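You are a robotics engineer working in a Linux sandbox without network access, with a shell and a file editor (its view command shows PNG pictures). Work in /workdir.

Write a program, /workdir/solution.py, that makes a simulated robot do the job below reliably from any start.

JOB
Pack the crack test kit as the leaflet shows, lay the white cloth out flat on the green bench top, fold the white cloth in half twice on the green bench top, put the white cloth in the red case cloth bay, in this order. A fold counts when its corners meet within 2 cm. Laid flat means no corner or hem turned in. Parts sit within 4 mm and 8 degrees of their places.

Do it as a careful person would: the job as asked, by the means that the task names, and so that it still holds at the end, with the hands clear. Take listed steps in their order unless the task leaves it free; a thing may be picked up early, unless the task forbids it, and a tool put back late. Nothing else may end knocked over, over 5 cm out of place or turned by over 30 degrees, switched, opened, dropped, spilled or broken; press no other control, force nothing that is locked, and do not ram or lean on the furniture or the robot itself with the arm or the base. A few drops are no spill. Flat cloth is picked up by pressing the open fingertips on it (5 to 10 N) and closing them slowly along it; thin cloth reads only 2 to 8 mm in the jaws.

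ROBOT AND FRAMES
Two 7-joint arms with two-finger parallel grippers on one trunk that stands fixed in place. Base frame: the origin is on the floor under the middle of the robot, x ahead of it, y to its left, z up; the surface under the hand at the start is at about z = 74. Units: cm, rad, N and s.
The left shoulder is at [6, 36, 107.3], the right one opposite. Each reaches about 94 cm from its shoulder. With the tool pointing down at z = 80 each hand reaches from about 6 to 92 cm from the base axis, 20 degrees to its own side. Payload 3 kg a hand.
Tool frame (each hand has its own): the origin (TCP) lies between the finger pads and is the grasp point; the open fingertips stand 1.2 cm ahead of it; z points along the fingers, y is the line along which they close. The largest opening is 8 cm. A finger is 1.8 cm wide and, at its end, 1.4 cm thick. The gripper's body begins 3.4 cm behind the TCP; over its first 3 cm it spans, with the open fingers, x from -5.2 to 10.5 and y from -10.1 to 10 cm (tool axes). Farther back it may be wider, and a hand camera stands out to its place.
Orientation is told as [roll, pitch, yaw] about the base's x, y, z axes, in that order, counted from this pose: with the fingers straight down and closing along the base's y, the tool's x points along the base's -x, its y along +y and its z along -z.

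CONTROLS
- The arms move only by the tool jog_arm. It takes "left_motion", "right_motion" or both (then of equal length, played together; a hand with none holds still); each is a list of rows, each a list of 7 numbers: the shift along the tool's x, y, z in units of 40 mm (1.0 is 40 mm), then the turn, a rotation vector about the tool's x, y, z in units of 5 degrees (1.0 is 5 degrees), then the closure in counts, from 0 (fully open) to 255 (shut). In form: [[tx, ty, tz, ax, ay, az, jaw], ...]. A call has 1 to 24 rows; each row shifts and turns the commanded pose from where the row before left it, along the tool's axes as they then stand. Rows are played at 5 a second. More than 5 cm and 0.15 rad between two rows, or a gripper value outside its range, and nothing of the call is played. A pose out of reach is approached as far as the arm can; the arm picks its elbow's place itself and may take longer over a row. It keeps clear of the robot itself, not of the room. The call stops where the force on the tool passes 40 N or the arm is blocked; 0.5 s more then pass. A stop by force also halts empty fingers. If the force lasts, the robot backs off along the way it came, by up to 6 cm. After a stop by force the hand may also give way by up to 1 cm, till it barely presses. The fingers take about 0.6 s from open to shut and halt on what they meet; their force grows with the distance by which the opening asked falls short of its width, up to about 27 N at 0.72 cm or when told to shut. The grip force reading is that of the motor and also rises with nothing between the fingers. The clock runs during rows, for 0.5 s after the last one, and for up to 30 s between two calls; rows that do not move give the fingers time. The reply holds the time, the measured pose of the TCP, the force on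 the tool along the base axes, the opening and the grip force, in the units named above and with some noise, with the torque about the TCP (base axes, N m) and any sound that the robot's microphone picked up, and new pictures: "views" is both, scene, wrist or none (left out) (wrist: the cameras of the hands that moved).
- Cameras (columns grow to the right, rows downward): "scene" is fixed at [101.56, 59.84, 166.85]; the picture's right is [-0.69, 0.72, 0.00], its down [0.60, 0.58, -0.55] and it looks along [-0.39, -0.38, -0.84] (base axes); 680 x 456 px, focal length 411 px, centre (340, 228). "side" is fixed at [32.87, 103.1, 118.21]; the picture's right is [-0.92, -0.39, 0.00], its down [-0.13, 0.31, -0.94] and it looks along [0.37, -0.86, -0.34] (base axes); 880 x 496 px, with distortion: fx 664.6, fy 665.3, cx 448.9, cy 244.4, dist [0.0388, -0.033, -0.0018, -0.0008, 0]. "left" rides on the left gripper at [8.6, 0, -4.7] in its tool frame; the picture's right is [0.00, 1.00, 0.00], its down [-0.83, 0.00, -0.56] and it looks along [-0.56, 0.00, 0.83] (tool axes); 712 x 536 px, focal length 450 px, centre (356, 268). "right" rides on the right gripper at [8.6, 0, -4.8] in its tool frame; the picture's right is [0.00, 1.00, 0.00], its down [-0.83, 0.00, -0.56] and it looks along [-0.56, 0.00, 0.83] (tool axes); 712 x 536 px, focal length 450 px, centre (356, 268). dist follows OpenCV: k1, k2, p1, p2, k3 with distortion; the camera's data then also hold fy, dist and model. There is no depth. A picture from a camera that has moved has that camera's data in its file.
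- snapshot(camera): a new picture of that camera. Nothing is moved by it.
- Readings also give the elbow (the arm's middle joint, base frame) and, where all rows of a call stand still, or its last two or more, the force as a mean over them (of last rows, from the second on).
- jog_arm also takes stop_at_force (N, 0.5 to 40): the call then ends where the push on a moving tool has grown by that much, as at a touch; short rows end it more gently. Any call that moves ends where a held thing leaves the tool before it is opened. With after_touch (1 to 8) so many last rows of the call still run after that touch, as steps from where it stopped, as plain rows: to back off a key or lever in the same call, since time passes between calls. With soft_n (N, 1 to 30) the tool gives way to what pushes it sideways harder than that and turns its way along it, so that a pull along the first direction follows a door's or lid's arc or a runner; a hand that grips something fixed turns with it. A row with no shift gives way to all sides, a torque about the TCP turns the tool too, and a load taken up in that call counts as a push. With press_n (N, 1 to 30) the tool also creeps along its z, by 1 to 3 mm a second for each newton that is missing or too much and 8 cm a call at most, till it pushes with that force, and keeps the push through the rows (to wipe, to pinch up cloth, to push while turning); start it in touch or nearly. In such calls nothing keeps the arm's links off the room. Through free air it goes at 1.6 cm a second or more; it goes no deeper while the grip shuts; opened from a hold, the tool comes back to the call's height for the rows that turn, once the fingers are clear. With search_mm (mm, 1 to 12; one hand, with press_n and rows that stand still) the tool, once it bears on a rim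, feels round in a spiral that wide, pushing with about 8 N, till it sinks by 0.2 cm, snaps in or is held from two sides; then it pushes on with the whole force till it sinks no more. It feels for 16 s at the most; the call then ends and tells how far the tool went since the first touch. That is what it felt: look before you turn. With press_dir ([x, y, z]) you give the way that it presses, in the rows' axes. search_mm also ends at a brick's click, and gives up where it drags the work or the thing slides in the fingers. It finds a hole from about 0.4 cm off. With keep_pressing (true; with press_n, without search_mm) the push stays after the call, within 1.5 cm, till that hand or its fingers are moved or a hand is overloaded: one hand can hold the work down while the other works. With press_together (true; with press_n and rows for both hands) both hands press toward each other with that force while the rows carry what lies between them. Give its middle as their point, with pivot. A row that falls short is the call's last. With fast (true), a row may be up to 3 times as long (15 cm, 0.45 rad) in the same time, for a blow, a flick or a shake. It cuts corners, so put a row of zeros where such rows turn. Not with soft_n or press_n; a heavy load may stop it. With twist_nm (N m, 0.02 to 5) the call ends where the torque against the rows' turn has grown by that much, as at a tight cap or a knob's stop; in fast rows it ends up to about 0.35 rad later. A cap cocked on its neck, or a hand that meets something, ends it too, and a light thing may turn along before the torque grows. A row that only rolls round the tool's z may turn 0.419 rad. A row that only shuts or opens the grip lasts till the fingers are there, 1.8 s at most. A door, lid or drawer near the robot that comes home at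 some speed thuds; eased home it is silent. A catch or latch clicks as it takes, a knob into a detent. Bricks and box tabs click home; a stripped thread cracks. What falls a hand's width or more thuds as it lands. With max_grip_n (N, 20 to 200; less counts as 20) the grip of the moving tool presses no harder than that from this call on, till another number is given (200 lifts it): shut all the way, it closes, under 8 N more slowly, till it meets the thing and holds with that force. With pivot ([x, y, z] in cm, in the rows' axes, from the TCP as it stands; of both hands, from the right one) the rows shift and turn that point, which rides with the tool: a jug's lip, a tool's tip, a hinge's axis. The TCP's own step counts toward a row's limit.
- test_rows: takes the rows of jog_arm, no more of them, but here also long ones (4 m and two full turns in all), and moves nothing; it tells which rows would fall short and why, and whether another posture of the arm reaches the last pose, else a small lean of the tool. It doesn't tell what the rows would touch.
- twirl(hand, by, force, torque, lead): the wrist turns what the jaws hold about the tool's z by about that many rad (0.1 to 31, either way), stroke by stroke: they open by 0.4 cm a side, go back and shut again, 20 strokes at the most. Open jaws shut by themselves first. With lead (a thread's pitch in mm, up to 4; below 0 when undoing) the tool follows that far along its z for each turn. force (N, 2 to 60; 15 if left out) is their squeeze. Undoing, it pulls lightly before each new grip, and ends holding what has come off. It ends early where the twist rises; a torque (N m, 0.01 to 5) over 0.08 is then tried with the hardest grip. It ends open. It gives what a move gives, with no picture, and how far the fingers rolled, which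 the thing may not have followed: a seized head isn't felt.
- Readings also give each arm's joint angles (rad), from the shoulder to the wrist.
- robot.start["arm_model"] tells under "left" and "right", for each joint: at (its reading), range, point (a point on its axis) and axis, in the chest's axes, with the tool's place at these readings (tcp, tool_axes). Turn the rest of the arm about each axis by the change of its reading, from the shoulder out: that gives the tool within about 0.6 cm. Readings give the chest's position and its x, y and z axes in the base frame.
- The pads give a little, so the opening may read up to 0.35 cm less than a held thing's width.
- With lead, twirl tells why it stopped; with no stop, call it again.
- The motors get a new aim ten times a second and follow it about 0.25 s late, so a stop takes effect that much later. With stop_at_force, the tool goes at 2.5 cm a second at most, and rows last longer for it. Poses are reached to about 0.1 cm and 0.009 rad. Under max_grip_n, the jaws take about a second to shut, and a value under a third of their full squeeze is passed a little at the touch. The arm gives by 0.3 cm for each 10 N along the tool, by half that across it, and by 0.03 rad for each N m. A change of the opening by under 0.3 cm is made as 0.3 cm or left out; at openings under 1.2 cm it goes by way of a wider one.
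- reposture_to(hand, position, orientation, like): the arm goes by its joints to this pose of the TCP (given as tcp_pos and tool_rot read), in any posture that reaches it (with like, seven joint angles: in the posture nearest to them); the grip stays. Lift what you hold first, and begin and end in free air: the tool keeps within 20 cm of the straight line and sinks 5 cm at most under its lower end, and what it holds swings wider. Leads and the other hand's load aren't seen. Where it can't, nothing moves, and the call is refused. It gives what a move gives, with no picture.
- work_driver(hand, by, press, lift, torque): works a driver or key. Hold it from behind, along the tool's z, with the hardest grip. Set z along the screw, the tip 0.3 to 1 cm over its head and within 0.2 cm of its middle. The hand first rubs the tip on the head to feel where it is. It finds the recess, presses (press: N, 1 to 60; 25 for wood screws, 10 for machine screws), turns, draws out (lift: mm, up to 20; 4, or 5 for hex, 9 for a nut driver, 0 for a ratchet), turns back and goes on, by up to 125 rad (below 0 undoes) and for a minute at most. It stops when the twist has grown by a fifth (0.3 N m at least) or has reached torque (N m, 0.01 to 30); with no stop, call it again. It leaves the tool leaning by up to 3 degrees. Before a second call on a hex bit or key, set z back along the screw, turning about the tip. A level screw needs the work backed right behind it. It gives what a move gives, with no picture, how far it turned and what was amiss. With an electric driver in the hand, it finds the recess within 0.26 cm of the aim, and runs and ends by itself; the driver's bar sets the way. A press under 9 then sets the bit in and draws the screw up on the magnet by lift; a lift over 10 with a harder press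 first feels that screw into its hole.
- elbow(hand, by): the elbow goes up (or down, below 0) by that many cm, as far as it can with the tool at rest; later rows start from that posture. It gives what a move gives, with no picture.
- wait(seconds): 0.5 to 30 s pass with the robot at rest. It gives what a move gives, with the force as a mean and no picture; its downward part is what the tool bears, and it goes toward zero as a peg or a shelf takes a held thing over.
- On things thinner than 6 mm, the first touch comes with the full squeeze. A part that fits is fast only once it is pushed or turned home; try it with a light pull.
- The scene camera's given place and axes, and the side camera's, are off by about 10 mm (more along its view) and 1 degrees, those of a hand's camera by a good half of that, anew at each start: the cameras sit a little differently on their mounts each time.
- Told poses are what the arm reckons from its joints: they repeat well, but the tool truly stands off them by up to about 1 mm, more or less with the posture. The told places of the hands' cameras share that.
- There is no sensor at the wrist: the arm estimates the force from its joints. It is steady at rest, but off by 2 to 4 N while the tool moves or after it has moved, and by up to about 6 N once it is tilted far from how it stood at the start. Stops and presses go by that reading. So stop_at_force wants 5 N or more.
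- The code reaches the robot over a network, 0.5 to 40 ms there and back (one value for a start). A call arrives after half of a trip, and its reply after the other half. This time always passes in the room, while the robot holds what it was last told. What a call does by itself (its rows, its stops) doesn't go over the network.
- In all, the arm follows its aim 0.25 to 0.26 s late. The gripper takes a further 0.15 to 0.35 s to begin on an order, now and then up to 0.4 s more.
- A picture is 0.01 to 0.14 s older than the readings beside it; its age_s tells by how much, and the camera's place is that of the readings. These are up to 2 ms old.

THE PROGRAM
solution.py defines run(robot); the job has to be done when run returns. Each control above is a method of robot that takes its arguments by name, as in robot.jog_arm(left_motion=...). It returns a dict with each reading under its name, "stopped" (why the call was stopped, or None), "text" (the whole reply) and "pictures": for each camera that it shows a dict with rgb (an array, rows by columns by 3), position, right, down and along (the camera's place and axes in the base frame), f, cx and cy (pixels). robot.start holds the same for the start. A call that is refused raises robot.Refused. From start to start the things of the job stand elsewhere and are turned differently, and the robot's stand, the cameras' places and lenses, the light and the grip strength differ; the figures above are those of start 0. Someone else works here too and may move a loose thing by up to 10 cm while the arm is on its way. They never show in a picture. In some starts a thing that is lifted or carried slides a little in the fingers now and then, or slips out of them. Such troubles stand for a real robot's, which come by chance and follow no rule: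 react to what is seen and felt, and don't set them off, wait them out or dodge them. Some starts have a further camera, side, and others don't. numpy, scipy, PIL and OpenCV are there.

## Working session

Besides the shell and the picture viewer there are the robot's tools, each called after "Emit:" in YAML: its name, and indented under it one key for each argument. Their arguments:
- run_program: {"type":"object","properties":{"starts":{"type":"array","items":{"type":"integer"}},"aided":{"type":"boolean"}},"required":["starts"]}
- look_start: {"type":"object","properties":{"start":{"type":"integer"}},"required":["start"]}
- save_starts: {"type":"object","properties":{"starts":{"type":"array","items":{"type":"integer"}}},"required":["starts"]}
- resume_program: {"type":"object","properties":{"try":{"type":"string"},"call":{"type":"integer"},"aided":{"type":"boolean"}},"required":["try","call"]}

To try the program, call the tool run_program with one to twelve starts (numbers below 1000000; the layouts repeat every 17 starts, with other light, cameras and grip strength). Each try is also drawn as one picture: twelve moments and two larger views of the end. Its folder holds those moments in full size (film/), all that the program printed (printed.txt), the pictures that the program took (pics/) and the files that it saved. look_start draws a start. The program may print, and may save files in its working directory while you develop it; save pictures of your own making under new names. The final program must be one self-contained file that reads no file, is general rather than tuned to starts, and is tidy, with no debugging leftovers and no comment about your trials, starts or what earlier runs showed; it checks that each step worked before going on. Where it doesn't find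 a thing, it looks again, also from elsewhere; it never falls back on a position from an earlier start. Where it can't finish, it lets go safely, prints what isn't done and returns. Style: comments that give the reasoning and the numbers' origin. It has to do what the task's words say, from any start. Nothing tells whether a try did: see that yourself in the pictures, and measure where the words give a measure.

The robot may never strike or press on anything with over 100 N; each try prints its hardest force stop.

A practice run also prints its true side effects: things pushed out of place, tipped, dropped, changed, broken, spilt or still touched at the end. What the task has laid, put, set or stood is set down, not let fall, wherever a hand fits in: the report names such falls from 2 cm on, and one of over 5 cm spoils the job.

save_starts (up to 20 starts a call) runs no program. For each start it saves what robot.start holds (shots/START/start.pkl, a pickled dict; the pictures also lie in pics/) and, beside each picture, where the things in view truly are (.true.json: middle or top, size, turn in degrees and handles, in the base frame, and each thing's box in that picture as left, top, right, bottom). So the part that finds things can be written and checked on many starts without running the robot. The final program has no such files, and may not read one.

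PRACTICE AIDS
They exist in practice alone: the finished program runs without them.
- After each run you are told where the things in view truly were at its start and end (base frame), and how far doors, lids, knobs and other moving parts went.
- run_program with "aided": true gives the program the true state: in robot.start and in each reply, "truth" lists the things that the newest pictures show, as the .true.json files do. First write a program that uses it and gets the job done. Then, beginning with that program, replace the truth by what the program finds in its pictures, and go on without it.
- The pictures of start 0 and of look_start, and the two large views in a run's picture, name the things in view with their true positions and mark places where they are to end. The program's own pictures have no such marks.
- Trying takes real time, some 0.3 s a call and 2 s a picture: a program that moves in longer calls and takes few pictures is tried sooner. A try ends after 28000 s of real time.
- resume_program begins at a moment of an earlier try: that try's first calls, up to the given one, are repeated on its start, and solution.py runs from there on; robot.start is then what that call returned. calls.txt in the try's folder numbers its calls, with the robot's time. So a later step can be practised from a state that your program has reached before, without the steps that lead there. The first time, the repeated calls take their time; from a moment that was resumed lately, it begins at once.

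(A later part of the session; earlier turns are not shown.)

Emit:
run_program:
  starts: [203,204,205,206,207,208,209,210,211,212,213,214]
  aided: true

```text
start 203: the program ran to its end; ended at 522 s after 267 calls; force stops 0; side effects: none; picture: runs/071_start203/film.png
truly, at the start (base frame, cm): blue cleaner can middle [46.8, -1.9, 81.5], turned 161.0 degrees; red dye can middle [62.2, 6.4, 81.5], turned 62.0 degrees; white developer can middle [79.2, -1.1, 81.5], turned -156.0 degrees; inspection torch middle [54.9, -10.1, 79.6], turned 177.0 degrees; stand magnifier middle [70.6, -8.3, 76.3], turned -158.0 degrees; brass block brush middle [73.1, 8.8, 76.0], turned -126.0 degrees; white cloth middle [63.9, -31.1, 74.6], its own corners [[52.7, -28.3, 74.2], [43.5, -43.4, 74.1], [76.5, -37.0, 74.1], [84.8, -17.4, 74.1]], 54% lying open; green bench top top [70.5, 0.0, 74.0], turned -90.0 degrees; red case cloth bay top [55.9, 33.8, 74.4], turned -90.0 degrees; red case middle [60.5, 30.0, 76.4], turned -90.0 degrees; test kit leaflet middle [91.0, 38.6, 87.3], turned -89.0 degrees
truly, at the end (base frame, cm): blue cleaner can middle [72.5, 40.4, 81.9], turned 161.0 degrees; red dye can middle [72.6, 31.0, 81.9], turned 62.0 degrees; white developer can middle [72.5, 21.5, 81.9], turned -156.0 degrees; inspection torch middle [64.7, 18.6, 80.0], turned -161.0 degrees; stand magnifier middle [58.5, 18.6, 76.7], turned -135.0 degrees; brass block brush middle [49.6, 18.6, 76.5], turned -89.0 degrees; white cloth middle [55.3, 34.6, 74.8], its own corners [[63.6, 25.4, 74.8], [62.4, 24.1, 74.5], [62.3, 23.6, 74.7], [62.2, 24.8, 74.9]], 27% lying open; green bench top top [70.5, 0.0, 74.0], turned -90.0 degrees; red case cloth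 bay top [55.9, 33.9, 74.4], turned -90.0 degrees
[-0.03,(-0.25,-0.3),(5.4,4.6,0.1,1.0)] packed 217 S flat 1.0 strip 0.3/0.6 square 1.2 bay 2.2 t522

start 204: the program ran to its end; ended at 534 s after 270 calls; force stops 0; side effects: none; picture: runs/071_start204/film.png
truly, at the start (base frame, cm): blue cleaner can middle [62.3, -3.9, 81.5], turned 177.0 degrees; red dye can middle [53.9, 6.2, 81.5], turned 50.0 degrees; white developer can middle [69.1, 4.5, 81.5], turned 162.0 degrees; inspection torch middle [83.4, 5.4, 79.6], turned -112.0 degrees; stand magnifier middle [79.1, 14.3, 76.3], turned 12.0 degrees; brass block brush middle [61.7, 12.3, 76.0], turned 2.0 degrees; white cloth middle [64.5, -20.3, 74.6], its own corners [[53.1, -20.0, 74.2], [47.1, -36.6, 74.1], [78.0, -23.4, 74.1], [82.1, -2.6, 74.1]], 54% lying open; green bench top top [70.5, 5.0, 74.0], turned -90.0 degrees; red case cloth bay top [55.9, 38.8, 74.4], turned -90.0 degrees; red case middle [60.5, 35.0, 76.4], turned -90.0 degrees; test kit leaflet middle [92.4, 44.8, 87.3], turned -90.0 degrees
truly, at the end (base frame, cm): blue cleaner can middle [72.6, 45.5, 81.9], turned 176.0 degrees; red dye can middle [72.5, 36.1, 81.9], turned 51.0 degrees; white developer can middle [72.6, 26.5, 81.9], turned 162.0 degrees; inspection torch middle [64.8, 23.6, 80.0], turned -112.0 degrees; stand magnifier middle [58.5, 23.6, 76.7], turned -68.0 degrees; brass block brush middle [49.6, 23.7, 76.4], turned -89.0 degrees; white cloth middle [55.3, 39.7, 74.8], its own corners [[63.7, 30.6, 75.3], [62.9, 29.5, 74.5], [62.9, 29.4, 74.7], [63.0, 30.2, 75.1]], 26% lying open; green bench top top [70.5, 5.0, 74.0], turned -90.0 degrees; red case cloth bay top [55.9, 38.9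, 74.4], turned -90.0 degrees
[-0.07,(-0.25,-0.3),(4.4,3.4,0.14,1.0)] packed 232 S flat 0.99 strip 0.6/0.3 square 0.8 bay 1.4 t533

start 205: the program ran to its end; ended at 517 s after 272 calls; force stops 0; side effects: none; picture: runs/071_start205/film.png
truly, at the start (base frame, cm): blue cleaner can middle [44.2, 1.9, 81.5], turned -177.0 degrees; red dye can middle [59.7, -5.0, 81.5], turned -22.0 degrees; white developer can middle [68.3, -8.5, 81.5], turned -19.0 degrees; inspection torch middle [53.0, -16.0, 79.6], turned 59.0 degrees; stand magnifier middle [66.2, 4.3, 76.3], turned -122.0 degrees; brass block brush middle [40.2, -16.1, 76.0], turned -31.0 degrees; white cloth middle [55.8, -35.0, 74.6], its own corners [[45.0, -31.4, 74.2], [34.5, -45.6, 74.1], [67.9, -41.7, 74.1], [77.8, -23.0, 74.1]], 54% lying open; green bench top top [65.5, -5.0, 74.0], turned -90.0 degrees; red case cloth bay top [50.9, 28.8, 74.4], turned -90.0 degrees; red case middle [55.5, 25.0, 76.4], turned -90.0 degrees; test kit leaflet middle [84.6, 33.9, 87.3], turned -90.0 degrees
truly, at the end (base frame, cm): blue cleaner can middle [67.6, 35.4, 81.9], turned -155.0 degrees; red dye can middle [67.5, 25.9, 81.9], turned -22.0 degrees; white developer can middle [67.5, 16.4, 81.9], turned -19.0 degrees; inspection torch middle [59.8, 13.6, 80.0], turned 82.0 degrees; stand magnifier middle [53.4, 13.6, 76.7], turned 39.0 degrees; brass block brush middle [44.6, 13.7, 76.4], turned 90.0 degrees; white cloth middle [50.2, 28.7, 74.8], its own corners [[59.4, 20.3, 74.7], [57.6, 18.6, 74.5], [58.0, 18.9, 74.6], [56.9, 17.8, 74.5]], 27% lying open; green bench top top [65.5, -5.0, 74.0], turned -90.0 degrees; red case cloth bay top [50.9, 28.8, 74.4],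 turned -90.0 degrees
[-0.03,(0,-0.05),(5.4,4.6,0.25,0.0)] packed 241 S flat 1.0 strip 0.4/0.6 square 1.8 bay 3.5 t516

start 206: the program ran to its end; ended at 491 s after 257 calls; force stops 0; side effects: none; picture: runs/071_start206/film.png
truly, at the start (base frame, cm): blue cleaner can middle [62.7, -0.9, 81.5], turned 39.0 degrees; red dye can middle [53.6, 5.8, 81.5], turned -50.0 degrees; white developer can middle [44.2, 0.7, 81.5], turned -156.0 degrees; inspection torch middle [71.4, 9.2, 79.6], turned 99.0 degrees; stand magnifier middle [55.2, -7.4, 76.3], turned -77.0 degrees; brass block brush middle [42.8, -10.8, 76.0], turned -20.0 degrees; white cloth middle [60.1, -25.0, 74.6], its own corners [[48.9, -22.8, 74.2], [40.4, -38.3, 74.1], [73.2, -30.1, 74.1], [80.2, -10.2, 74.1]], 54% lying open; green bench top top [65.5, 0.0, 74.0], turned -90.0 degrees; red case cloth bay top [50.9, 33.8, 74.4], turned -90.0 degrees; red case middle [55.5, 30.0, 76.4], turned -90.0 degrees; test kit leaflet middle [86.1, 32.7, 87.3], turned -89.0 degrees
truly, at the end (base frame, cm): blue cleaner can middle [67.5, 40.4, 81.9], turned 40.0 degrees; red dye can middle [67.5, 30.9, 81.9], turned -73.0 degrees; white developer can middle [67.5, 21.4, 81.9], turned -156.0 degrees; inspection torch middle [59.7, 18.7, 80.0], turned 110.0 degrees; stand magnifier middle [53.4, 18.7, 76.7], turned -76.0 degrees; brass block brush middle [44.8, 18.7, 76.4], turned 90.0 degrees; white cloth middle [50.2, 33.9, 74.8], its own corners [[58.9, 25.2, 75.1], [57.3, 23.7, 74.5], [57.4, 23.7, 74.7], [57.8, 23.4, 74.7]], 27% lying open; green bench top top [65.5, 0.0, 74.0], turned -90.0 degrees; red case cloth bay top [50.9, 33.8, 74.4], turned -90.0 degrees
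[-0.07,(-0.25,-0.3),(5.4,4.6,0.1,1.3)] packed 216 S flat 1.0 strip 0.3/0.4 square 1.0 bay 2.2 t490

start 207: the program ran to its end; ended at 660 s after 328 calls; force stops 0; side effects: none; picture: runs/071_start207/film.png
truly, at the start (base frame, cm): blue cleaner can middle [37.2, -11.1, 81.5], turned 73.0 degrees; red dye can middle [57.2, -3.4, 81.5], turned 30.0 degrees; white developer can middle [56.6, -12.1, 81.5], turned -7.0 degrees; inspection torch middle [71.7, -6.1, 79.6], turned 84.0 degrees; stand magnifier middle [49.1, -3.9, 76.3], turned -22.0 degrees; brass block brush middle [43.0, -17.3, 76.0], turned -88.0 degrees; white cloth middle [51.9, -35.9, 74.6], its own corners [[40.6, -33.9, 74.2], [32.3, -49.5, 74.1], [64.8, -41.0, 74.1], [71.9, -21.0, 74.1]], 54% lying open; red case cloth bay top [45.9, 23.8, 74.4], turned -90.0 degrees; red case middle [50.5, 20.0, 76.4], turned -90.0 degrees; test kit leaflet middle [79.0, 28.4, 87.3], turned -90.0 degrees
truly, at the end (base frame, cm): blue cleaner can middle [62.6, 30.5, 81.9], turned 73.0 degrees; red dye can middle [62.5, 20.9, 81.9], turned 27.0 degrees; white developer can middle [62.5, 11.4, 81.9], turned -6.0 degrees; inspection torch middle [54.7, 8.7, 80.0], turned 96.0 degrees; stand magnifier middle [48.4, 8.6, 76.7], turned -11.0 degrees; brass block brush middle [39.6, 8.6, 76.4], turned -90.0 degrees; white cloth middle [44.7, 24.6, 74.8], its own corners [[53.5, 15.6, 74.5], [51.4, 14.0, 74.5], [51.8, 14.1, 74.7], [50.1, 13.3, 75.0]], 27% lying open; red case cloth bay top [45.9, 23.9, 74.4], turned -90.0 degrees
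[-0.03,(-0.25,-0.3),(4.4,3.4,0.14,1.0)] packed 238 Smm S flat 0.99 strip 0.6/1.6 square 2.8 bay 4.1 t660

start 208: the program ran to its end; ended at 529 s after 283 calls; force stops 0; side effects: none; picture: runs/071_start208/film.png
truly, at the start (base frame, cm): blue cleaner can middle [42.8, -0.1, 81.5], turned 172.0 degrees; red dye can middle [51.5, 7.1, 81.5], turned 2.0 degrees; white developer can middle [62.9, 5.4, 81.5], turned 22.0 degrees; inspection torch middle [75.2, 5.0, 79.6], turned -5.0 degrees; stand magnifier middle [64.2, -1.6, 76.3], turned -1.0 degrees; brass block brush middle [52.8, -4.5, 76.0], turned -30.0 degrees; white cloth middle [62.6, -30.4, 74.6], its own corners [[51.7, -26.7, 74.2], [41.2, -40.9, 74.1], [74.6, -37.3, 74.1], [84.5, -18.4, 74.1]], 54% lying open; green bench top top [65.5, 0.0, 74.0], turned -90.0 degrees; red case cloth bay top [50.9, 33.8, 74.4], turned -90.0 degrees; red case middle [55.5, 30.0, 76.4], turned -90.0 degrees; test kit leaflet middle [86.5, 30.5, 87.3], turned -93.0 degrees
truly, at the end (base frame, cm): blue cleaner can middle [67.5, 40.5, 81.9], turned 172.0 degrees; red dye can middle [67.6, 31.0, 81.9], turned 2.0 degrees; white developer can middle [67.6, 21.4, 81.9], turned 13.0 degrees; inspection torch middle [59.8, 18.7, 80.0], turned -6.0 degrees; stand magnifier middle [53.4, 18.6, 76.7], turned -1.0 degrees; brass block brush middle [44.7, 18.7, 76.4], turned -90.0 degrees; white cloth middle [50.2, 35.0, 74.9], its own corners [[59.4, 25.9, 74.6], [58.6, 26.8, 74.5], [58.2, 25.5, 74.5], [58.8, 25.5, 74.5]], 27% lying open; green bench top top [65.5, 0.0, 74.0], turned -90.0 degrees; red case cloth bay top [50.9, 33.9, 74.4], turned -90.0 degrees
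[-0.07,(0,-0.05),(5.4,4.6,0.1,1.0)] packed 264 S flat 0.98 strip 0.6/0.5 square 1.8 bay 1.4 t529

start 209: the program ran to its end; ended at 522 s after 267 calls; force stops 0; side effects: none; picture: runs/071_start209/film.png
truly, at the start (base frame, cm): blue cleaner can middle [61.9, 8.2, 81.5], turned 164.0 degrees; red dye can middle [66.8, -1.0, 81.5], turned 25.0 degrees; white developer can middle [44.6, 1.7, 81.5], turned 43.0 degrees; inspection torch middle [54.7, 10.8, 79.6], turned -81.0 degrees; stand magnifier middle [38.5, 15.0, 76.3], turned -17.0 degrees; brass block brush middle [46.7, 11.2, 76.0], turned 71.0 degrees; white cloth middle [59.8, -27.9, 74.6], its own corners [[48.9, -24.7, 74.2], [38.7, -38.7, 74.1], [72.0, -34.5, 74.1], [81.5, -15.5, 74.1]], 53% lying open; green bench top top [65.5, 5.0, 74.0], turned -90.0 degrees; red case cloth bay top [50.9, 38.8, 74.4], turned -90.0 degrees; red case middle [55.5, 35.0, 76.4], turned -90.0 degrees; test kit leaflet middle [85.0, 34.4, 87.3], turned -89.0 degrees
truly, at the end (base frame, cm): blue cleaner can middle [67.6, 45.5, 81.9], turned 164.0 degrees; red dye can middle [67.5, 35.9, 81.9], turned 24.0 degrees; white developer can middle [67.5, 26.4, 81.9], turned 40.0 degrees; inspection torch middle [59.8, 23.5, 80.0], turned -81.0 degrees; stand magnifier middle [53.5, 23.6, 76.7], turned -21.0 degrees; brass block brush middle [44.7, 23.6, 76.4], turned 90.0 degrees; white cloth middle [50.0, 39.9, 74.9], its own corners [[59.4, 31.3, 74.5], [56.2, 29.1, 74.5], [55.4, 28.1, 74.7], [58.6, 30.7, 74.5]], 28% lying open; green bench top top [65.5, 5.0, 74.0], turned -90.0 degrees; red case cloth bay top [50.9, 38.8, 74.4], turned -90.0 degrees
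[-0.03,(-0.25,-0.3),(5.4,4.6,0.25,0.0)] packed 252 S flat 0.99 strip 0.4/0.5 square 4.3 bay 5.1 t521

start 210: the program ran to its end; ended at 516 s after 259 calls; force stops 0; side effects: none; picture: runs/071_start210/film.png
truly, at the start (base frame, cm): blue cleaner can middle [54.0, 9.9, 81.5], turned -49.0 degrees; red dye can middle [42.7, 7.0, 81.5], turned -95.0 degrees; white developer can middle [77.5, 7.0, 81.5], turned 131.0 degrees; inspection torch middle [63.5, 9.3, 79.6], turned -114.0 degrees; stand magnifier middle [58.0, 0.5, 76.3], turned 123.0 degrees; brass block brush middle [49.6, -3.9, 76.0], turned -47.0 degrees; white cloth middle [62.0, -27.8, 74.6], its own corners [[50.6, -28.3, 74.2], [45.9, -45.3, 74.1], [75.9, -29.8, 74.1], [78.2, -8.7, 74.1]], 54% lying open; green bench top top [70.5, 5.0, 74.0], turned -90.0 degrees; red case cloth bay top [55.9, 38.8, 74.4], turned -90.0 degrees; red case middle [60.5, 35.0, 76.4], turned -90.0 degrees; test kit leaflet middle [91.6, 41.2, 87.3], turned -92.0 degrees
truly, at the end (base frame, cm): blue cleaner can middle [72.6, 45.5, 81.9], turned -48.0 degrees; red dye can middle [72.6, 35.9, 81.9], turned -95.0 degrees; white developer can middle [72.6, 26.5, 81.9], turned 120.0 degrees; inspection torch middle [64.7, 23.6, 80.0], turned -114.0 degrees; stand magnifier middle [58.5, 23.6, 76.7], turned 111.0 degrees; brass block brush middle [49.6, 23.6, 76.4], turned -90.0 degrees; white cloth middle [55.6, 38.8, 74.8], its own corners [[65.4, 30.6, 74.9], [63.4, 29.4, 74.5], [63.4, 29.2, 74.7], [64.0, 29.0, 75.1]], 27% lying open; green bench top top [70.5, 5.0, 74.0], turned -90.0 degrees; red case cloth bay top [55.9, 38.8, 74.4], turned -90.0 degrees
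[-0.07,(-0.25,-0.3),(5.4,4.6,0.1,1.0)] packed 221 S flat 0.99 strip 0.1/0.2 square 1.0 bay 2.4 t515

start 211: the program ran to its end; ended at 509 s after 254 calls; force stops 0; side effects: none; picture: runs/071_start211/film.png
truly, at the start (base frame, cm): blue cleaner can middle [54.9, -1.2, 81.5], turned 86.0 degrees; red dye can middle [69.6, -4.2, 81.5], turned 13.0 degrees; white developer can middle [69.9, 4.8, 81.5], turned 13.0 degrees; inspection torch middle [62.4, 0.1, 79.6], turned -160.0 degrees; stand magnifier middle [77.1, -6.0, 76.3], turned -165.0 degrees; brass block brush middle [45.8, 2.7, 76.0], turned -33.0 degrees; white cloth middle [61.4, -36.5, 74.6], its own corners [[50.0, -37.2, 74.2], [45.7, -54.3, 74.1], [75.2, -38.2, 74.1], [77.2, -17.1, 74.1]], 54% lying open; green bench top top [65.5, -5.0, 74.0], turned -90.0 degrees; red case cloth bay top [50.9, 28.8, 74.4], turned -90.0 degrees; red case middle [55.5, 25.0, 76.4], turned -90.0 degrees; test kit leaflet middle [83.9, 32.5, 87.3], turned -91.0 degrees
truly, at the end (base frame, cm): blue cleaner can middle [67.6, 35.4, 81.9], turned 86.0 degrees; red dye can middle [67.5, 25.9, 81.9], turned 13.0 degrees; white developer can middle [67.5, 16.4, 81.9], turned 13.0 degrees; inspection torch middle [59.8, 13.7, 80.0], turned -148.0 degrees; stand magnifier middle [53.5, 13.5, 76.7], turned 172.0 degrees; brass block brush middle [44.7, 13.6, 76.4], turned -90.0 degrees; white cloth middle [50.5, 29.3, 74.8], its own corners [[60.0, 21.0, 74.8], [58.5, 20.0, 74.5], [58.3, 19.7, 74.6], [58.7, 19.4, 74.6]], 27% lying open; green bench top top [65.5, -5.0, 74.0], turned -90.0 degrees; red case cloth bay top [50.9, 28.8, 74.4], turned -90.0 degrees
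[-0.03,(0,-0.05),(5.4,4.6,0.1,1.3)] packed 231 S flat 1.0 strip 0.3/0.4 square 1.9 bay 2.1 t508

start 212: the program ran to its end; ended at 576 s after 310 calls; force stops 0; side effects: none; picture: runs/071_start212/film.png
truly, at the start (base frame, cm): blue cleaner can middle [53.9, 13.1, 81.5], turned 120.0 degrees; red dye can middle [63.8, 7.8, 81.5], turned -47.0 degrees; white developer can middle [62.3, -0.2, 81.5], turned -178.0 degrees; inspection torch middle [72.0, 5.9, 79.6], turned -177.0 degrees; stand magnifier middle [77.5, -2.4, 76.3], turned 78.0 degrees; brass block brush middle [50.5, 0.2, 76.0], turned 30.0 degrees; white cloth middle [65.1, -22.1, 74.6], its own corners [[53.8, -20.7, 74.2], [46.1, -36.3, 74.1], [78.3, -26.7, 74.1], [84.5, -6.4, 74.1]], 53% lying open; green bench top top [75.5, 5.0, 74.0], turned -90.0 degrees; red case cloth bay top [60.9, 38.8, 74.4], turned -90.0 degrees; red case middle [65.5, 35.0, 76.4], turned -90.0 degrees
truly, at the end (base frame, cm): blue cleaner can middle [77.6, 45.4, 81.9], turned 120.0 degrees; red dye can middle [77.5, 36.1, 81.9], turned -53.0 degrees; white developer can middle [77.6, 26.5, 81.9], turned -178.0 degrees; inspection torch middle [69.8, 23.6, 80.0], turned -177.0 degrees; stand magnifier middle [63.4, 23.6, 76.7], turned 89.0 degrees; brass block brush middle [54.7, 23.6, 76.4], turned 90.0 degrees; white cloth middle [60.2, 39.4, 74.8], its own corners [[69.0, 30.3, 75.4], [67.6, 29.5, 74.5], [67.9, 29.6, 74.6], [68.4, 29.9, 75.2]], 27% lying open; green bench top top [75.5, 5.0, 74.0], turned -90.0 degrees; red case cloth bay top [60.9, 38.9, 74.4], turned -90.0 degrees
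[-0.07,(-0.25,-0.3),(5.4,4.6,0.25,0.0)] packed 260 S flat 1.0 strip 0.1/0.3 square 2.0 bay 1.6 t575

start 213: the program ran to its end; ended at 661 s after 317 calls; force stops 0; side effects: none; picture: runs/071_start213/film.png
truly, at the start (base frame, cm): blue cleaner can middle [61.4, 10.8, 81.5], turned 91.0 degrees; red dye can middle [79.9, 11.9, 81.5], turned 121.0 degrees; white developer can middle [71.2, 11.0, 81.5], turned 120.0 degrees; inspection torch middle [88.5, 1.8, 79.6], turned -67.0 degrees; stand magnifier middle [67.5, 3.4, 76.3], turned 27.0 degrees; brass block brush middle [48.7, 9.9, 76.0], turned -102.0 degrees; white cloth middle [62.0, -27.2, 74.6], its own corners [[50.7, -25.7, 74.2], [43.2, -41.7, 74.1], [75.2, -31.6, 74.1], [81.2, -11.2, 74.1]], 54% lying open; green bench top top [70.5, 5.0, 74.0], turned -90.0 degrees; red case cloth bay top [55.9, 38.8, 74.4], turned -90.0 degrees; red case middle [60.5, 35.0, 76.4], turned -90.0 degrees
truly, at the end (base frame, cm): blue cleaner can middle [72.6, 45.5, 81.9], turned 86.0 degrees; red dye can middle [72.6, 36.0, 81.9], turned 98.0 degrees; white developer can middle [72.5, 26.5, 81.9], turned 121.0 degrees; inspection torch middle [64.8, 23.6, 80.0], turned -55.0 degrees; stand magnifier middle [58.5, 23.6, 76.7], turned -154.0 degrees; brass block brush middle [49.6, 23.6, 76.5], turned -90.0 degrees; white cloth middle [61.8, -3.0, 74.2], its own corners [[42.6, -10.8, 74.3], [80.1, -12.3, 74.4], [79.8, -12.6, 74.1], [42.6, -10.9, 74.1]], 51% lying open; green bench top top [70.5, 5.0, 74.0], turned -90.0 degrees; red case cloth bay top [55.9, 38.8, 74.4], turned -90.0 degrees
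[-0.03,(-0.25,-0.3),(5.4,4.6,0.1,1.0)] packed 504 S flat 0.99 strip 0.4/0.5 RuntimeError: cap

start 214: the program ran to its end; ended at 568 s after 284 calls; force stops 0; side effects: none; picture: runs/071_start214/film.png
truly, at the start (base frame, cm): blue cleaner can middle [46.1, -1.8, 81.5], turned 44.0 degrees; red dye can middle [36.8, -11.2, 81.5], turned -18.0 degrees; white developer can middle [59.7, 1.7, 81.5], turned 50.0 degrees; inspection torch middle [45.9, 5.9, 79.6], turned 58.0 degrees; stand magnifier middle [54.5, -10.5, 76.3], turned 14.0 degrees; brass block brush middle [35.8, 2.9, 76.0], turned 47.0 degrees; white cloth middle [57.4, -35.6, 74.6], its own corners [[47.4, -29.9, 74.2], [34.4, -41.8, 74.1], [68.0, -44.5, 74.1], [81.2, -28.0, 74.1]], 54% lying open; green bench top top [60.5, -5.0, 74.0], turned -90.0 degrees; red case cloth bay top [45.9, 28.8, 74.4], turned -90.0 degrees; red case middle [50.5, 25.0, 76.4], turned -90.0 degrees; test kit leaflet middle [80.9, 36.3, 87.3], turned -90.0 degrees
truly, at the end (base frame, cm): blue cleaner can middle [62.6, 35.5, 81.9], turned 20.0 degrees; red dye can middle [62.5, 26.0, 81.9], turned -18.0 degrees; white developer can middle [62.6, 16.5, 81.9], turned 50.0 degrees; inspection torch middle [54.7, 13.6, 80.0], turned 70.0 degrees; stand magnifier middle [48.6, 13.6, 76.7], turned 14.0 degrees; brass block brush middle [39.6, 13.7, 76.4], turned 90.0 degrees; white cloth middle [45.8, 29.8, 74.8], its own corners [[54.8, 20.6, 74.5], [53.5, 20.3, 74.5], [54.1, 20.7, 74.6], [53.0, 19.4, 74.8]], 26% lying open; green bench top top [60.5, -5.0, 74.0], turned -90.0 degrees; red case cloth bay top [45.9, 28.9, 74.4], turned -90.0 degrees
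[-0.07,(0,-0.05),(4.4,3.4,0.14,1.0)] packed 247 S flat 1.0 strip 0.3/0.5 square 2.7 bay 2.2 t567
```

```bash
cd /workdir; python3 /tmp/k8.py 071; python3 /tmp/k9.py 071; python3 /tmp/k10.py 071; cat /tmp/k9.py /tmp/k10.py
```

```text
071 203 aim [ 0.38  0.26] ins [ 7.24  6.92] U-T pinched [-0.53  0.10] hang [ 0.30  0.20] strip [-0.30  0.40] y [ 0.10  0.50]  0.22 0.22 x62
071 204 aim [ 0.23  0.17] ins [ 7.17  7.12] U-T pinched [-0.24  0.07] hang [ 0.10  0.80] strip [ 0.30  0.10] y [-0.50  0.30]  0.21 0.20 x61
071 205 aim [ 0.35  0.06] ins [ 7.21  6.82] U-T pinched [-0.48  0.28] hang [ 0.30  0.30] strip [-0.20  0.40] y [ 0.30  0.50]  0.21 0.21 x55
071 206 aim [ 0.36  0.10] ins [ 7.14  6.93] U-T pinched [-0.72 -0.10] hang [ 0.20  0.30] strip [ 0.30  0.20] y [-0.10  0.30]  0.22 0.22 x55
071 207 aim [ 0.55 -0.14] ins [ 7.49  6.35] U-T pinched [-0.49  0.08] hang [ 0.00  0.90] strip [-0.50  0.90] y [ 0.40  1.30]  0.20 0.20 x52
071 208 aim [ 0.33  0.43] ins [ 6.86  7.44] U-T pinched [-0.85  0.03] hang [ 0.10  0.10] strip [ 0.30  0.40] y [-0.50  0.30]  0.22 0.22 x57
071 209 aim [ 0.30  0.12] ins [ 7.26  6.95] U-T pinched [-0.49  0.06] hang [ 0.10  0.30] strip [ 0.30  0.50] y [-0.30  0.20]  0.23 0.20 x55
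071 210 aim [ 0.38 -0.10] ins [ 7.20  7.01] U-T pinched [-0.54  0.09] hang [-0.30  0.10] strip [ 0.10  0.20] y [ 0.10  0.10]  0.20 0.21 x62
071 211 aim [ 0.55  0.07] ins [ 7.15  6.98] U-T pinched [-0.80  0.05] hang [-0.20  0.10] strip [ 0.00  0.30] y [-0.30  0.20]  0.22 0.22 x55
071 212 aim [ 0.32  0.15] ins [ 7.31  6.86] U-T pinched [-0.35 -0.01] hang [ 0.20  0.40] strip [ 0.10  0.20] y [-0.10  0.20]  0.20 0.20 x67
071 213 aim [ 0.36  0.09] ins [ 7.13  7.00] U-T pinched [-0.21 -0.18] hang [ 0.10  0.30] strip [ 0.30  0.40] y [-0.30  0.30]  0.20 0.23 x60
071 214 aim [ 0.37  0.20] ins [ 7.80  6.57] U-T pinched [-0.54 -0.40] hang [ 0.00  0.40] strip [ 0.10  0.20] y [-0.30  0.50]  0.22 0.20 x52
203 [-0.03,(-0.25,-0.3),(5.4,4.6,0.1,1.0)]              0.38 0.45 skew 0.00 
     before t 0.45 w-0.14 s-0.35 r-0.00 u 0.29/-0.32 | hang t-0.60 w 0.50 s-0.50 r-0.05 u 1.00/-0.50 | sq t 0.25 w 0.65 s-0.15 r-0.20 u 0.90/-0.10 max 1.2
204 [-0.07,(-0.25,-0.3),(4.4,3.4,0.14,1.0)]             0.38 0.40 skew 0.03 
     before t-0.19 w-0.35 s-0.04 r-0.00 u-0.19/-0.12 | hang t-0.80 w 0.30 s-0.30 r 0.10 u 0.60/-0.40 | sq t 0.15 w 0.55 s-0.05 r 0.05 u 0.50/ 0.00 max 0.8
205 [-0.03,(0,-0.05),(5.4,4.6,0.25,0.0)]                0.35 0.70 skew 0.09 
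     before t 0.48 w-0.09 s-0.40 r-0.00 u 0.19/-0.42 | hang t-0.35 w 0.45 s-0.55 r 0.10 u 1.00/-0.80 | sq t 1.05 w 0.25 s-0.45 r-0.35 u 0.70/-0.60 max 1.8
206 [-0.07,(-0.25,-0.3),(5.4,4.6,0.1,1.3)]              0.37 0.50 skew 0.07 
     before t-0.01 w-0.10 s-0.20 r 0.00 u-0.00/-0.11 | hang t-0.50 w 0.40 s-0.50 r 0.85 u 0.50/-0.20 | sq t 0.20 w 0.20 s-0.10 r 0.80 u 0.20/-0.20 max 1.0
207 [-0.03,(-0.25,-0.3),(4.4,3.4,0.14,1.0)]             0.36 0.42 skew 0.15 
     before t 0.31 w-0.38 s-0.90 r 0.00 u 0.58/-0.84 | hang t-0.35 w 1.05 s-1.35 r-0.20 u 2.20/-0.80 | sq t 0.75 w 1.05 s-0.85 r-0.60 u 2.10/-0.30 max 2.8
208 [-0.07,(0,-0.05),(5.4,4.6,0.1,1.0)]                 0.61 0.40 skew 0.41 
     before t 0.12 w-0.29 s-0.09 r-0.00 u-0.09/-0.42 | hang t-0.10 w 1.00 s 0.30 r 1.20 u 0.50/ 0.30 | sq t 0.70 w 1.00 s 0.60 r 1.00 u 0.30/ 0.50 max 1.8
209 [-0.03,(-0.25,-0.3),(5.4,4.6,0.25,0.0)]             0.36 0.69 skew-0.00 
     before t-0.04 w-0.19 s 0.02 r-0.00 u-0.19/-0.51 | hang t-2.30 w 0.80 s 0.30 r 2.60 u 0.70/ 0.90 | sq t-1.75 w 0.85 s 0.35 r 2.70 u 0.60/ 0.80 max 4.3
210 [-0.07,(-0.25,-0.3),(5.4,4.6,0.1,1.0)]              0.34 0.43 skew 0.31 
     before t-0.43 w 0.00 s-0.09 r 0.00 u-0.10/-0.20 | hang t-0.70 w 0.30 s-0.30 r 0.90 u 0.40/-0.20 | sq t 0.15 w 0.35 s-0.05 r 0.85 u 0.30/ 0.00 max 1.0
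211 [-0.03,(0,-0.05),(5.4,4.6,0.1,1.3)]                 0.68 0.48 skew 0.24 
     before t 0.26 w-0.18 s-0.09 r-0.00 u 0.11/-0.33 | hang t 0.40 w 1.10 s 0.20 r 0.80 u 0.80/ 0.40 | sq t 0.90 w 1.00 s 0.40 r 0.65 u 0.50/ 0.40 max 1.9
212 [-0.07,(-0.25,-0.3),(5.4,4.6,0.25,0.0)]             0.51 0.44 skew 0.05 
     before t 0.18 w-0.09 s-0.20 r 0.00 u 0.09/-0.22 | hang t-0.45 w 0.45 s-0.35 r 1.45 u 0.60/-0.50 | sq t 0.05 w 0.35 s-0.05 r 1.65 u 0.30/-0.40 max 2.0
214 [-0.07,(0,-0.05),(4.4,3.4,0.14,1.0)]                0.63 0.80 skew 0.01 
     before t 0.74 w-0.24 s-0.35 r 0.00 u 0.10/-0.22 | hang t 1.50 w 0.50 s-0.80 r 0.00 u 1.00/-0.80 | sq t 1.90 w 0.40 s-0.60 r 0.00 u 1.00/-0.80 max 2.7
203 03,(-0.25,-0.3),(5.4,4.6,0.1,1.0)] z 77.0 twsru [ 0.2  0.6 -0.1 -0.2  0.4] pinch [-0.3  0.0  0.0 -0.0 -0.0] carry [-1.2 -0.1  0.1  0.8  0.4] 1.2>2.2  0.74
204 7,(-0.25,-0.3),(4.4,3.4,0.14,1.0)] z 77.1 twsru [ 0.1  0.6 -0.1  0.1  0.2] pinch [-0.4 -0.1 -0.0  0.0  0.1] carry [-0.6 -0.2 -0.1  0.4  0.0] 0.8>1.4  0.36
205 0.03,(0,-0.05),(5.4,4.6,0.25,0.0)] z 76.8 twsru [ 1.0  0.2 -0.4 -0.3  0.0] pinch [-0.2  0.1 -0.1  0.0 -0.0] carry [-1.2  0.8 -0.9  0.7  1.0] 1.8>3.5  0.91
206 07,(-0.25,-0.3),(5.4,4.6,0.1,1.3)] z 76.0 twsru [ 0.2  0.2 -0.1  0.8  0.0] pinch [-0.3  0.2 -0.2 -0.1 -0.0] carry [-0.5  0.5 -0.5  0.3  0.5] 1.0>2.2  0.99
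207 3,(-0.25,-0.3),(4.4,3.4,0.14,1.0)] z 76.8 twsru [ 0.8  1.1 -0.8 -0.6  0.9] pinch [-0.1 -0.0 -0.0  0.0  0.0] carry [-1.0  0.1 -0.3  0.8  0.6] 2.8>4.1  0.34
208 -0.07,(0,-0.05),(5.4,4.6,0.1,1.0)] z 76.2 twsru [ 0.7  1.0  0.6  1.0  0.4] pinch [-0.1  0.1 -0.1 -0.1  0.0] carry [-0.1 -0.2 -0.1 -0.2  0.1] 1.8>1.4  0.36
209 3,(-0.25,-0.3),(5.4,4.6,0.25,0.0)] z 76.4 twsru [-1.7  0.8  0.3  2.7  0.7] pinch [-0.4  0.1  0.0 -0.0 -0.0] carry [-0.2 -0.1 -0.2  0.5  0.1] 4.3>5.1  0.40
210 07,(-0.25,-0.3),(5.4,4.6,0.1,1.0)] z 75.9 twsru [ 0.1  0.4 -0.1  0.9  0.1] pinch [ 0.0 -0.0  0.0 -0.0 -0.1] carry [-0.7  0.5 -0.7  0.5  0.7] 1.0>2.4  1.03
211 -0.03,(0,-0.05),(5.4,4.6,0.1,1.3)] z 76.3 twsru [ 0.9  1.0  0.4  0.6  0.5] pinch [-0.1  0.1 -0.1 -0.1  0.0] carry [-1.1 -0.2 -1.0  0.4  0.3] 1.9>2.1  0.48
212 7,(-0.25,-0.3),(5.4,4.6,0.25,0.0)] z 76.0 twsru [ 0.1  0.3 -0.1  1.6 -0.0] pinch [-0.2  0.0  0.0 -0.2  0.0] carry [-0.4 -0.2 -0.2 -0.5  0.1] 2.0>1.6  0.31
214 0.07,(0,-0.05),(4.4,3.4,0.14,1.0)] z 77.0 twsru [ 1.9  0.4 -0.6  0.0  0.1] pinch [-0.5  0.2 -0.2 -0.1  0.1] carry [-0.9 -0.2 -0.0  0.2  0.4] 2.7>2.2  0.37
import re,glob,numpy as np,ast,sys
np.set_printoptions(precision=1,suppress=True,sign=' ',floatmode='fixed',linewidth=200)
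def dec(lo,la):
    A,D,B,C=lo; a,d,b,c=la
    return 't%5.2f w%5.2f s%5.2f r%5.2f u%5.2f/%5.2f'%((A+D-B-C)/2,(D-A+C-B)/2,(C-B-D+A)/2,(b+c-a-d)/2,d-a,c-b)
for run in sys.argv[1:]:
  for d in sorted(glob.glob('/workdir/runs/%s_start*'%run)):
    L=open(d+'/notes.txt').read().split('\n'); S={}; W=''
    for l in L:
        m=re.match(r'\[(\d+) \d+s\] CLOTH ([a-z ]+?) [\d./]+ (\[\[.*\]\])',l)
        if m: S[m[2]]=np.array(ast.literal_eval(m[3]))
        if 'widths' in l: W=l.split('widths')[1]
        if 'aims' in l: aims=np.array([[float(v) for v in a.split()] for a in re.findall(r'\[([^\]]*)\]',l)[1:]])
    if 'square' not in S or 'hanging' not in S: continue
    b=S['before']; A,B,C,D=b[:,:2]; u=(B+C-A-D); u/=np.linalg.norm(u); v=np.array([-u[1],u[0]])
    k=np.argmin([abs((a[:2]-A)@v) for a in aims]); o=aims[k][:2]; inward=v*np.sign((aims[1-k][:2]-A)@v); I=[0,3,1,2]
    h=S['hanging']; s=S['square'][I,:2]
    sk=(aims[1-k][:2]-o)@u
    print(d[-3:],open(d+'/printed.txt').read().strip().split(' packed')[0][:50].ljust(50),W,'skew%5.2f'%sk,'\n     before',dec(np.abs((b[I,:2]-o)@u),(b[I,:2]-o)@inward),'| hang',dec(-h[I,2],h[I,1]*np.sign(inward[1])),'| sq',dec(-s[:,0],s[:,1]),'max %.1f'%max(np.linalg.norm(p-q) for p in s for q in s))
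import re,glob,numpy as np,ast,sys
def dec(lo,la):
    A,D,B,C=lo; a,d,b,c=la
    return np.array([(A+D-B-C)/2,(D-A+C-B)/2,(C-B-D+A)/2,(b+c-a-d)/2,(d-a+c-b)/2])
np.set_printoptions(precision=1,suppress=True,sign=' ',floatmode='fixed',linewidth=200)
for run in sys.argv[1:]:
  for d in sorted(glob.glob('/workdir/runs/%s_start*'%run)):
    L=open(d+'/notes.txt').read().split('\n'); S={}; W=''; Z={}
    for l in L:
        m=re.match(r'\[(\d+) \d+s\] CLOTH ([a-z ]+?) [\d./]+ (\[\[.*\]\]) \S+ (\S+)',l)
        if m: S[m[2]]=np.array(ast.literal_eval(m[3])); Z[m[2]]=m[4]
        if ' width ' in l: W+=l.split('width')[1]
    if 'bay pinch' not in S: continue
    I=[0,3,1,2]; f=lambda t:dec(-S[t][I,1],-S[t][I,0]); b='addon' if 'addon' in S else 'square'
    q=dec(-S[b][I,0],S[b][I,1]); mx=lambda t:max(np.linalg.norm(p-r) for p in S[t][:,:2] for r in S[t][:,:2])
    print(d[-3:],open(d+'/printed.txt').read().strip().split(' packed')[0][-34:].ljust(34),'z',Z['square'][:4],'twsru',q,'pinch',f('bay pinch')-q,'carry',f('bay')-f('bay pinch') if 'bay' in S else '','%.1f>%.1f'%(mx(b),mx('bay') if 'bay' in S else 0),W)
```

```bash
cd /workdir && cut -c1-220 runs/071_start213/notes.txt | head -120; cat runs/071_start213/printed.txt | head
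```

```text
[0 0s] VAR {'skew': -0.03} {'ahead': (-0.25, -0.3)} (5.4, 4.6, 0.1, 1.0)
[3 5s] Case.fitted  -> (case[61.41, 35.7] 0.002 1.00)
[11 18s] Case.fitted  -> (case[61.41, 35.7] 0.002 1.00)
[11 18s] Case.fitted  -> (case[60.29, 36.24] 0.001 0.97)
[11 18s] Case.fitted  -> (case[61.38, 35.48] 0.002 0.97)
[11 18s] Case.fitted  -> (case[60.78, 34.22] 0.003 1.00)
[11 18s] Case.fitted  -> (case[59.52, 34.59] 0.002 1.00)
[11 18s] calibrate  -> (case[60.38, 35.19] 0.001 1.00)
[16 37s] Case.fitted  -> (case[61.91, 35.15] -0.022 0.68)
[16 37s] Case.fitted  -> (case[61.49, 35.92] -0.008 0.71)
[16 37s] calibrate  -> (case[60.52, 35.14] 0.001 1.00)
[24 55s] search_part  -> (blue can[61.3, 10.97, 74.0] 0.92)
[24 55s] search_part  -> (red can[79.77, 12.03, 74.0] 0.82)
[24 55s] search_part  -> (white can[71.07, 11.17, 74.0] 0.99)
[24 55s] search_part  -> (torch[88.39, 2.04, 74.0] 0.93)
[24 55s] search_part  -> (magnifier[67.4, 3.68, 74.0] 0.91)
[24 55s] search_part  -> (brush[48.55, 10.05, 74.0]y2.93 0.97)
[24 55s] plan_transfer  -> (0.17 P[61.3, 11.0, 86.5] y-0.30 t0.00 r0.00 g6.4 P[72.4, 45.7, 86.9] y-0.30 t0.00 r0.00 g5.6)
[31 77s] find_in_fingers (blue can[61.3, 10.92, 76.94] 0.10 False) -> (blue can[61.3, 10.99, 74.19] 0.93)
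[32 78s] STOP stopped in row 4 (left hand): the force on the tool changed by as much as was asked; the commanded pose now lies on the row's line, as far along as the tool got
[34 81s] take  -> None
[34 81s] transfer  -> False
[38 86s] is_there  -> True
[38 86s] find_again  -> None
[38 86s] plan_transfer  -> (0.17 P[61.3, 11.0, 86.5] y-0.30 t0.00 r0.00 g6.4 P[72.4, 45.7, 86.9] y-0.30 t0.00 r0.00 g5.6)
[45 95s] find_in_fingers (blue can[61.23, 10.92, 76.97] 0.10 False) -> (blue can[61.23, 10.98, 76.93] 0.93)
[45 95s] take  -> (blue can[61.23, 10.98, 76.93] -)
[47 99s] find_in_fingers (blue can[72.36, 45.75, 80.98] 0.15 False) -> (blue can[72.28, 45.79, 80.75] 0.99)
[47 99s] Case.fitted  -> (case[60.43, 35.16] -0.000 1.00)
[49 105s] lower_into  -> True
[52 107s] is_there  -> True
[52 107s] transfer  -> True
[54 111s] plan_transfer  -> (0.33 P[79.8, 12.0, 86.5] y-0.30 t0.00 r0.00 g6.4 P[72.4, 36.2, 86.9] y-0.70 t0.00 r0.00 g5.6)
[61 120s] find_in_fingers (red can[79.73, 12.0, 76.98] 0.10 False) -> (red can[79.71, 12.04, 76.94] 1.00)
[61 120s] take  -> (red can[79.71, 12.04, 76.94] -)
[63 124s] find_in_fingers (red can[72.34, 36.06, 81.03] 0.15 False) -> (red can[72.3, 36.09, 81.01] 0.99)
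[63 124s] Case.fitted  -> (case[60.4, 35.19] 0.000 1.00)
[65 129s] lower_into  -> True
[68 132s] is_there  -> True
[68 132s] transfer  -> True
[70 135s] plan_transfer  -> (0.27 P[71.1, 11.2, 86.5] y-0.70 t0.00 r0.00 g6.4 P[72.4, 26.7, 86.9] y-0.70 t0.00 r0.00 g5.6)
[77 143s] find_in_fingers (white can[71.09, 11.15, 77.03] 0.10 False) -> (white can[71.04, 11.17, 77.0] 0.94)
[77 143s] take  -> (white can[71.04, 11.17, 77.0] -)
[79 145s] find_in_fingers (white can[72.39, 26.67, 81.03] 0.15 False) -> (white can[72.37, 26.68, 81.03] 0.97)
[79 145s] Case.fitted  -> (case[60.43, 35.13] 0.001 0.99)
[83 152s] lower_into  -> True
[86 155s] is_there  -> True
[86 155s] transfer  -> True
[88 157s] plan_transfer  -> None
[88 157s] plan_transfer  -> (1.29 P[88.4, 2.0, 83.0] y-0.50 t0.60 r0.00 g4.0 P[56.4, -4.8, 83.0] y-0.50 t0.60 r0.00 g3.2)
[88 157s] plan_transfer  -> None
[95 168s] find_in_fingers (torch[88.47, 1.95, 77.0] 0.10 False) -> (torch[88.42, 1.96, 77.14] 1.00)
[95 168s] take  -> (torch[88.42, 1.96, 77.14] -)
[97 171s] find_in_fingers (torch[56.46, -4.8, 76.91] 0.15 False) -> (torch[56.49, -4.81, 76.9] 1.00)
[102 176s] STOP stopped in row 4 (left hand): the force on the tool changed by as much as was asked; the commanded pose now lies on the row's line, as far along as the tool got
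[102 176s] lower_into  -> True
[105 179s] is_there  -> True
[105 179s] transfer  -> True
[105 179s] plan_transfer  -> (0.77 P[56.4, -4.8, 82.8] y-0.50 t0.30 r0.00 g4.0 P[64.6, 23.8, 83.2] y-0.30 t0.30 r0.00 g3.2)
[112 187s] find_in_fingers (torch[56.51, -4.86, 77.07] 0.10 False) -> (torch[56.47, -4.81, 77.2] 1.00)
[112 187s] take  -> (torch[56.47, -4.81, 77.2] -)
[114 190s] find_in_fingers (torch[64.73, 23.8, 79.48] 0.15 False) -> (torch[64.75, 23.8, 79.45] 0.81)
[114 190s] Case.fitted  -> (case[60.49, 35.14] -0.000 1.00)
[116 194s] lower_into  -> True
[119 197s] is_there  -> True
[119 197s] transfer  -> True
[121 200s] plan_transfer  -> (2.00 P[67.4, 3.7, 77.6] y-0.50 t0.45 r0.00 g4.6 P[58.4, 23.8, 78.2] y-0.50 t0.45 r0.00 g3.8)
[128 210s] find_in_fingers (magnifier[67.58, 3.52, 76.97] 0.10 False) -> (magnifier[67.44, 3.64, 77.17] 1.00)
[128 210s] take  -> (magnifier[67.44, 3.64, 77.17] -)
[129 212s] STOP stopped in row 4 (left hand): the held thing left the tool; the commanded pose is now the measured one
[131 214s] transfer  -> False
[135 219s] is_there  -> False
[139 225s] is_there  -> False
[145 236s] search_part  -> (magnifier[70.06, 7.79, 74.0] 0.62)
[145 236s] search_part  -> (magnifier[67.78, 5.65, 75.98] up[0.78, 0.61, -0.1] 1.00)
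[145 236s] search_part  -> (brush[48.54, 10.03, 74.0]y2.93 0.97)
[145 236s] find_again  -> None
[145 236s] plan_transfer  -> None
[145 236s] plan_transfer  -> None
[149 269s] STOP stopped in row 15 (right hand): the force on the tool changed by as much as was asked; the commanded pose now lies on the row's line, as far along as the tool got
[151 274s] rub  -> None
[156 285s] is_there  -> False
[162 295s] search_part  -> (magnifier[63.88, 2.4, 74.0] 0.62)
[162 295s] search_part  -> (magnifier[62.86, 1.69, 75.98] up[0.79, 0.61, -0.1] 1.00)
[162 295s] search_part  -> (brush[48.54, 10.04, 74.0]y2.93 0.97)
[162 295s] find_again  -> None
[162 295s] plan_transfer  -> None
[162 295s] plan_transfer  -> None
[166 327s] STOP stopped in row 15 (right hand): the force on the tool changed by as much as was asked; the commanded pose now lies on the row's line, as far along as the tool got
[168 332s] rub  -> None
[173 343s] is_there  -> False
[181 365s] search_part  -> (magnifier[60.84, -0.35, 74.0] 0.63)
[181 365s] search_part  -> (magnifier[61.82, 0.24, 75.98] up[-0.69, -0.72, -0.1] 0.82)
[181 365s] search_part  -> (brush[48.56, 10.03, 74.0]y2.93 0.98)
[181 365s] find_again  -> None
[181 365s] plan_transfer  -> (4.89 P[59.3, -2.4, 76.0] y-2.33 t-0.80 r0.00 g4.6 P[64.4, 5.2, 77.7] y-2.30 t0.55 r0.00 g3.8)
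[181 365s] plan_transfer  -> None
[183 385s] take  -> None
[183 385s] transfer  -> False
[187 392s] is_there  -> False
[193 403s] search_part  -> (magnifier[60.82, -0.34, 74.0] 0.64)
[193 403s] search_part  -> (magnifier[58.44, -2.7, 75.98] up[0.79, 0.61, -0.1] 0.98)
[193 403s] search_part  -> (brush[48.54, 10.04, 74.0]y2.93 0.97)
[193 403s] find_again  -> None
[193 403s] plan_transfer  -> (5.03 P[61.3, -0.5, 76.0] y0.65 t-0.80 r0.00 g4.6 P[64.4, 5.2, 77.7] y-1.30 t0.55 r0.00 g3.8)
[193 403s] plan_transfer  -> None
[202 438s] find_in_fingers (magnifier[58.49, -2.84, 78.96] up[0.79, 0.61, -0.1] 0.10 True) -> (magnifier[58.47, -2.67, 79.07] up[0.79, 0.6, -0.13] 0.94)
[202 438s] take  -> (magnifier[58.47, -2.67, 79.07] up[0.79, 0.6, -0.13] -)
[204 443s] find_in_fingers (magnifier[64.21, 5.15, 76.9] up[0.09, -0.33, 0.94] 0.15 True) -> (magnifier[64.21, 5.17, 76.9] up[0.1, -0.33, 0.94] 0.94)
[205 445s] STOP stopped in row 3 (left hand): the force on the tool changed by as much as was asked; the commanded pose now lies on the row's line, as far along as the tool got
[207 447s] STOP stopped in row 3 (left hand): the force on the tool changed by as much as was asked; the commanded pose now lies on the row's line, as far along as the tool got
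[207 447s] lower_into  -> True
[210 450s] is_there  -> True
[210 450s] transfer  -> True
[210 450s] plan_transfer  -> (2.47 P[64.4, 5.2, 77.6] y0.30 t0.45 r0.00 g4.6 P[58.4, 23.8, 78.2] y-0.50 t0.45 r0.00 g3.8)
[217 460s] find_in_fingers (magnifier[64.5, 4.85, 77.01] 0.10 False) -> (magnifier[64.31, 4.82, 77.17] up[-0.05, -0.02, 1.0] 1.00)
[217 460s] take  -> (magnifier[64.31, 4.82, 77.17] up[-0.05, -0.02, 1.0] -)
[219 463s] find_in_fingers (magnifier[58.33, 23.73, 79.49] up[-0.04, 0.03, 1.0] 0.15 False) -> (magnifier[58.39, 23.71, 79.45] up[-0.05, 0.02, 1.0] 0.66)
[219 463s] Case.fitted  -> (case[60.49, 35.09] 0.001 1.00)
[224 469s] STOP stopped in row 4 (left hand): the force on the tool changed by as much as was asked; the commanded pose now lies on the row's line, as far along as the tool got
[-0.03,(-0.25,-0.3),(5.4,4.6,0.1,1.0)] packed 504 S flat 0.99 strip 0.4/0.5 RuntimeError: cap
```

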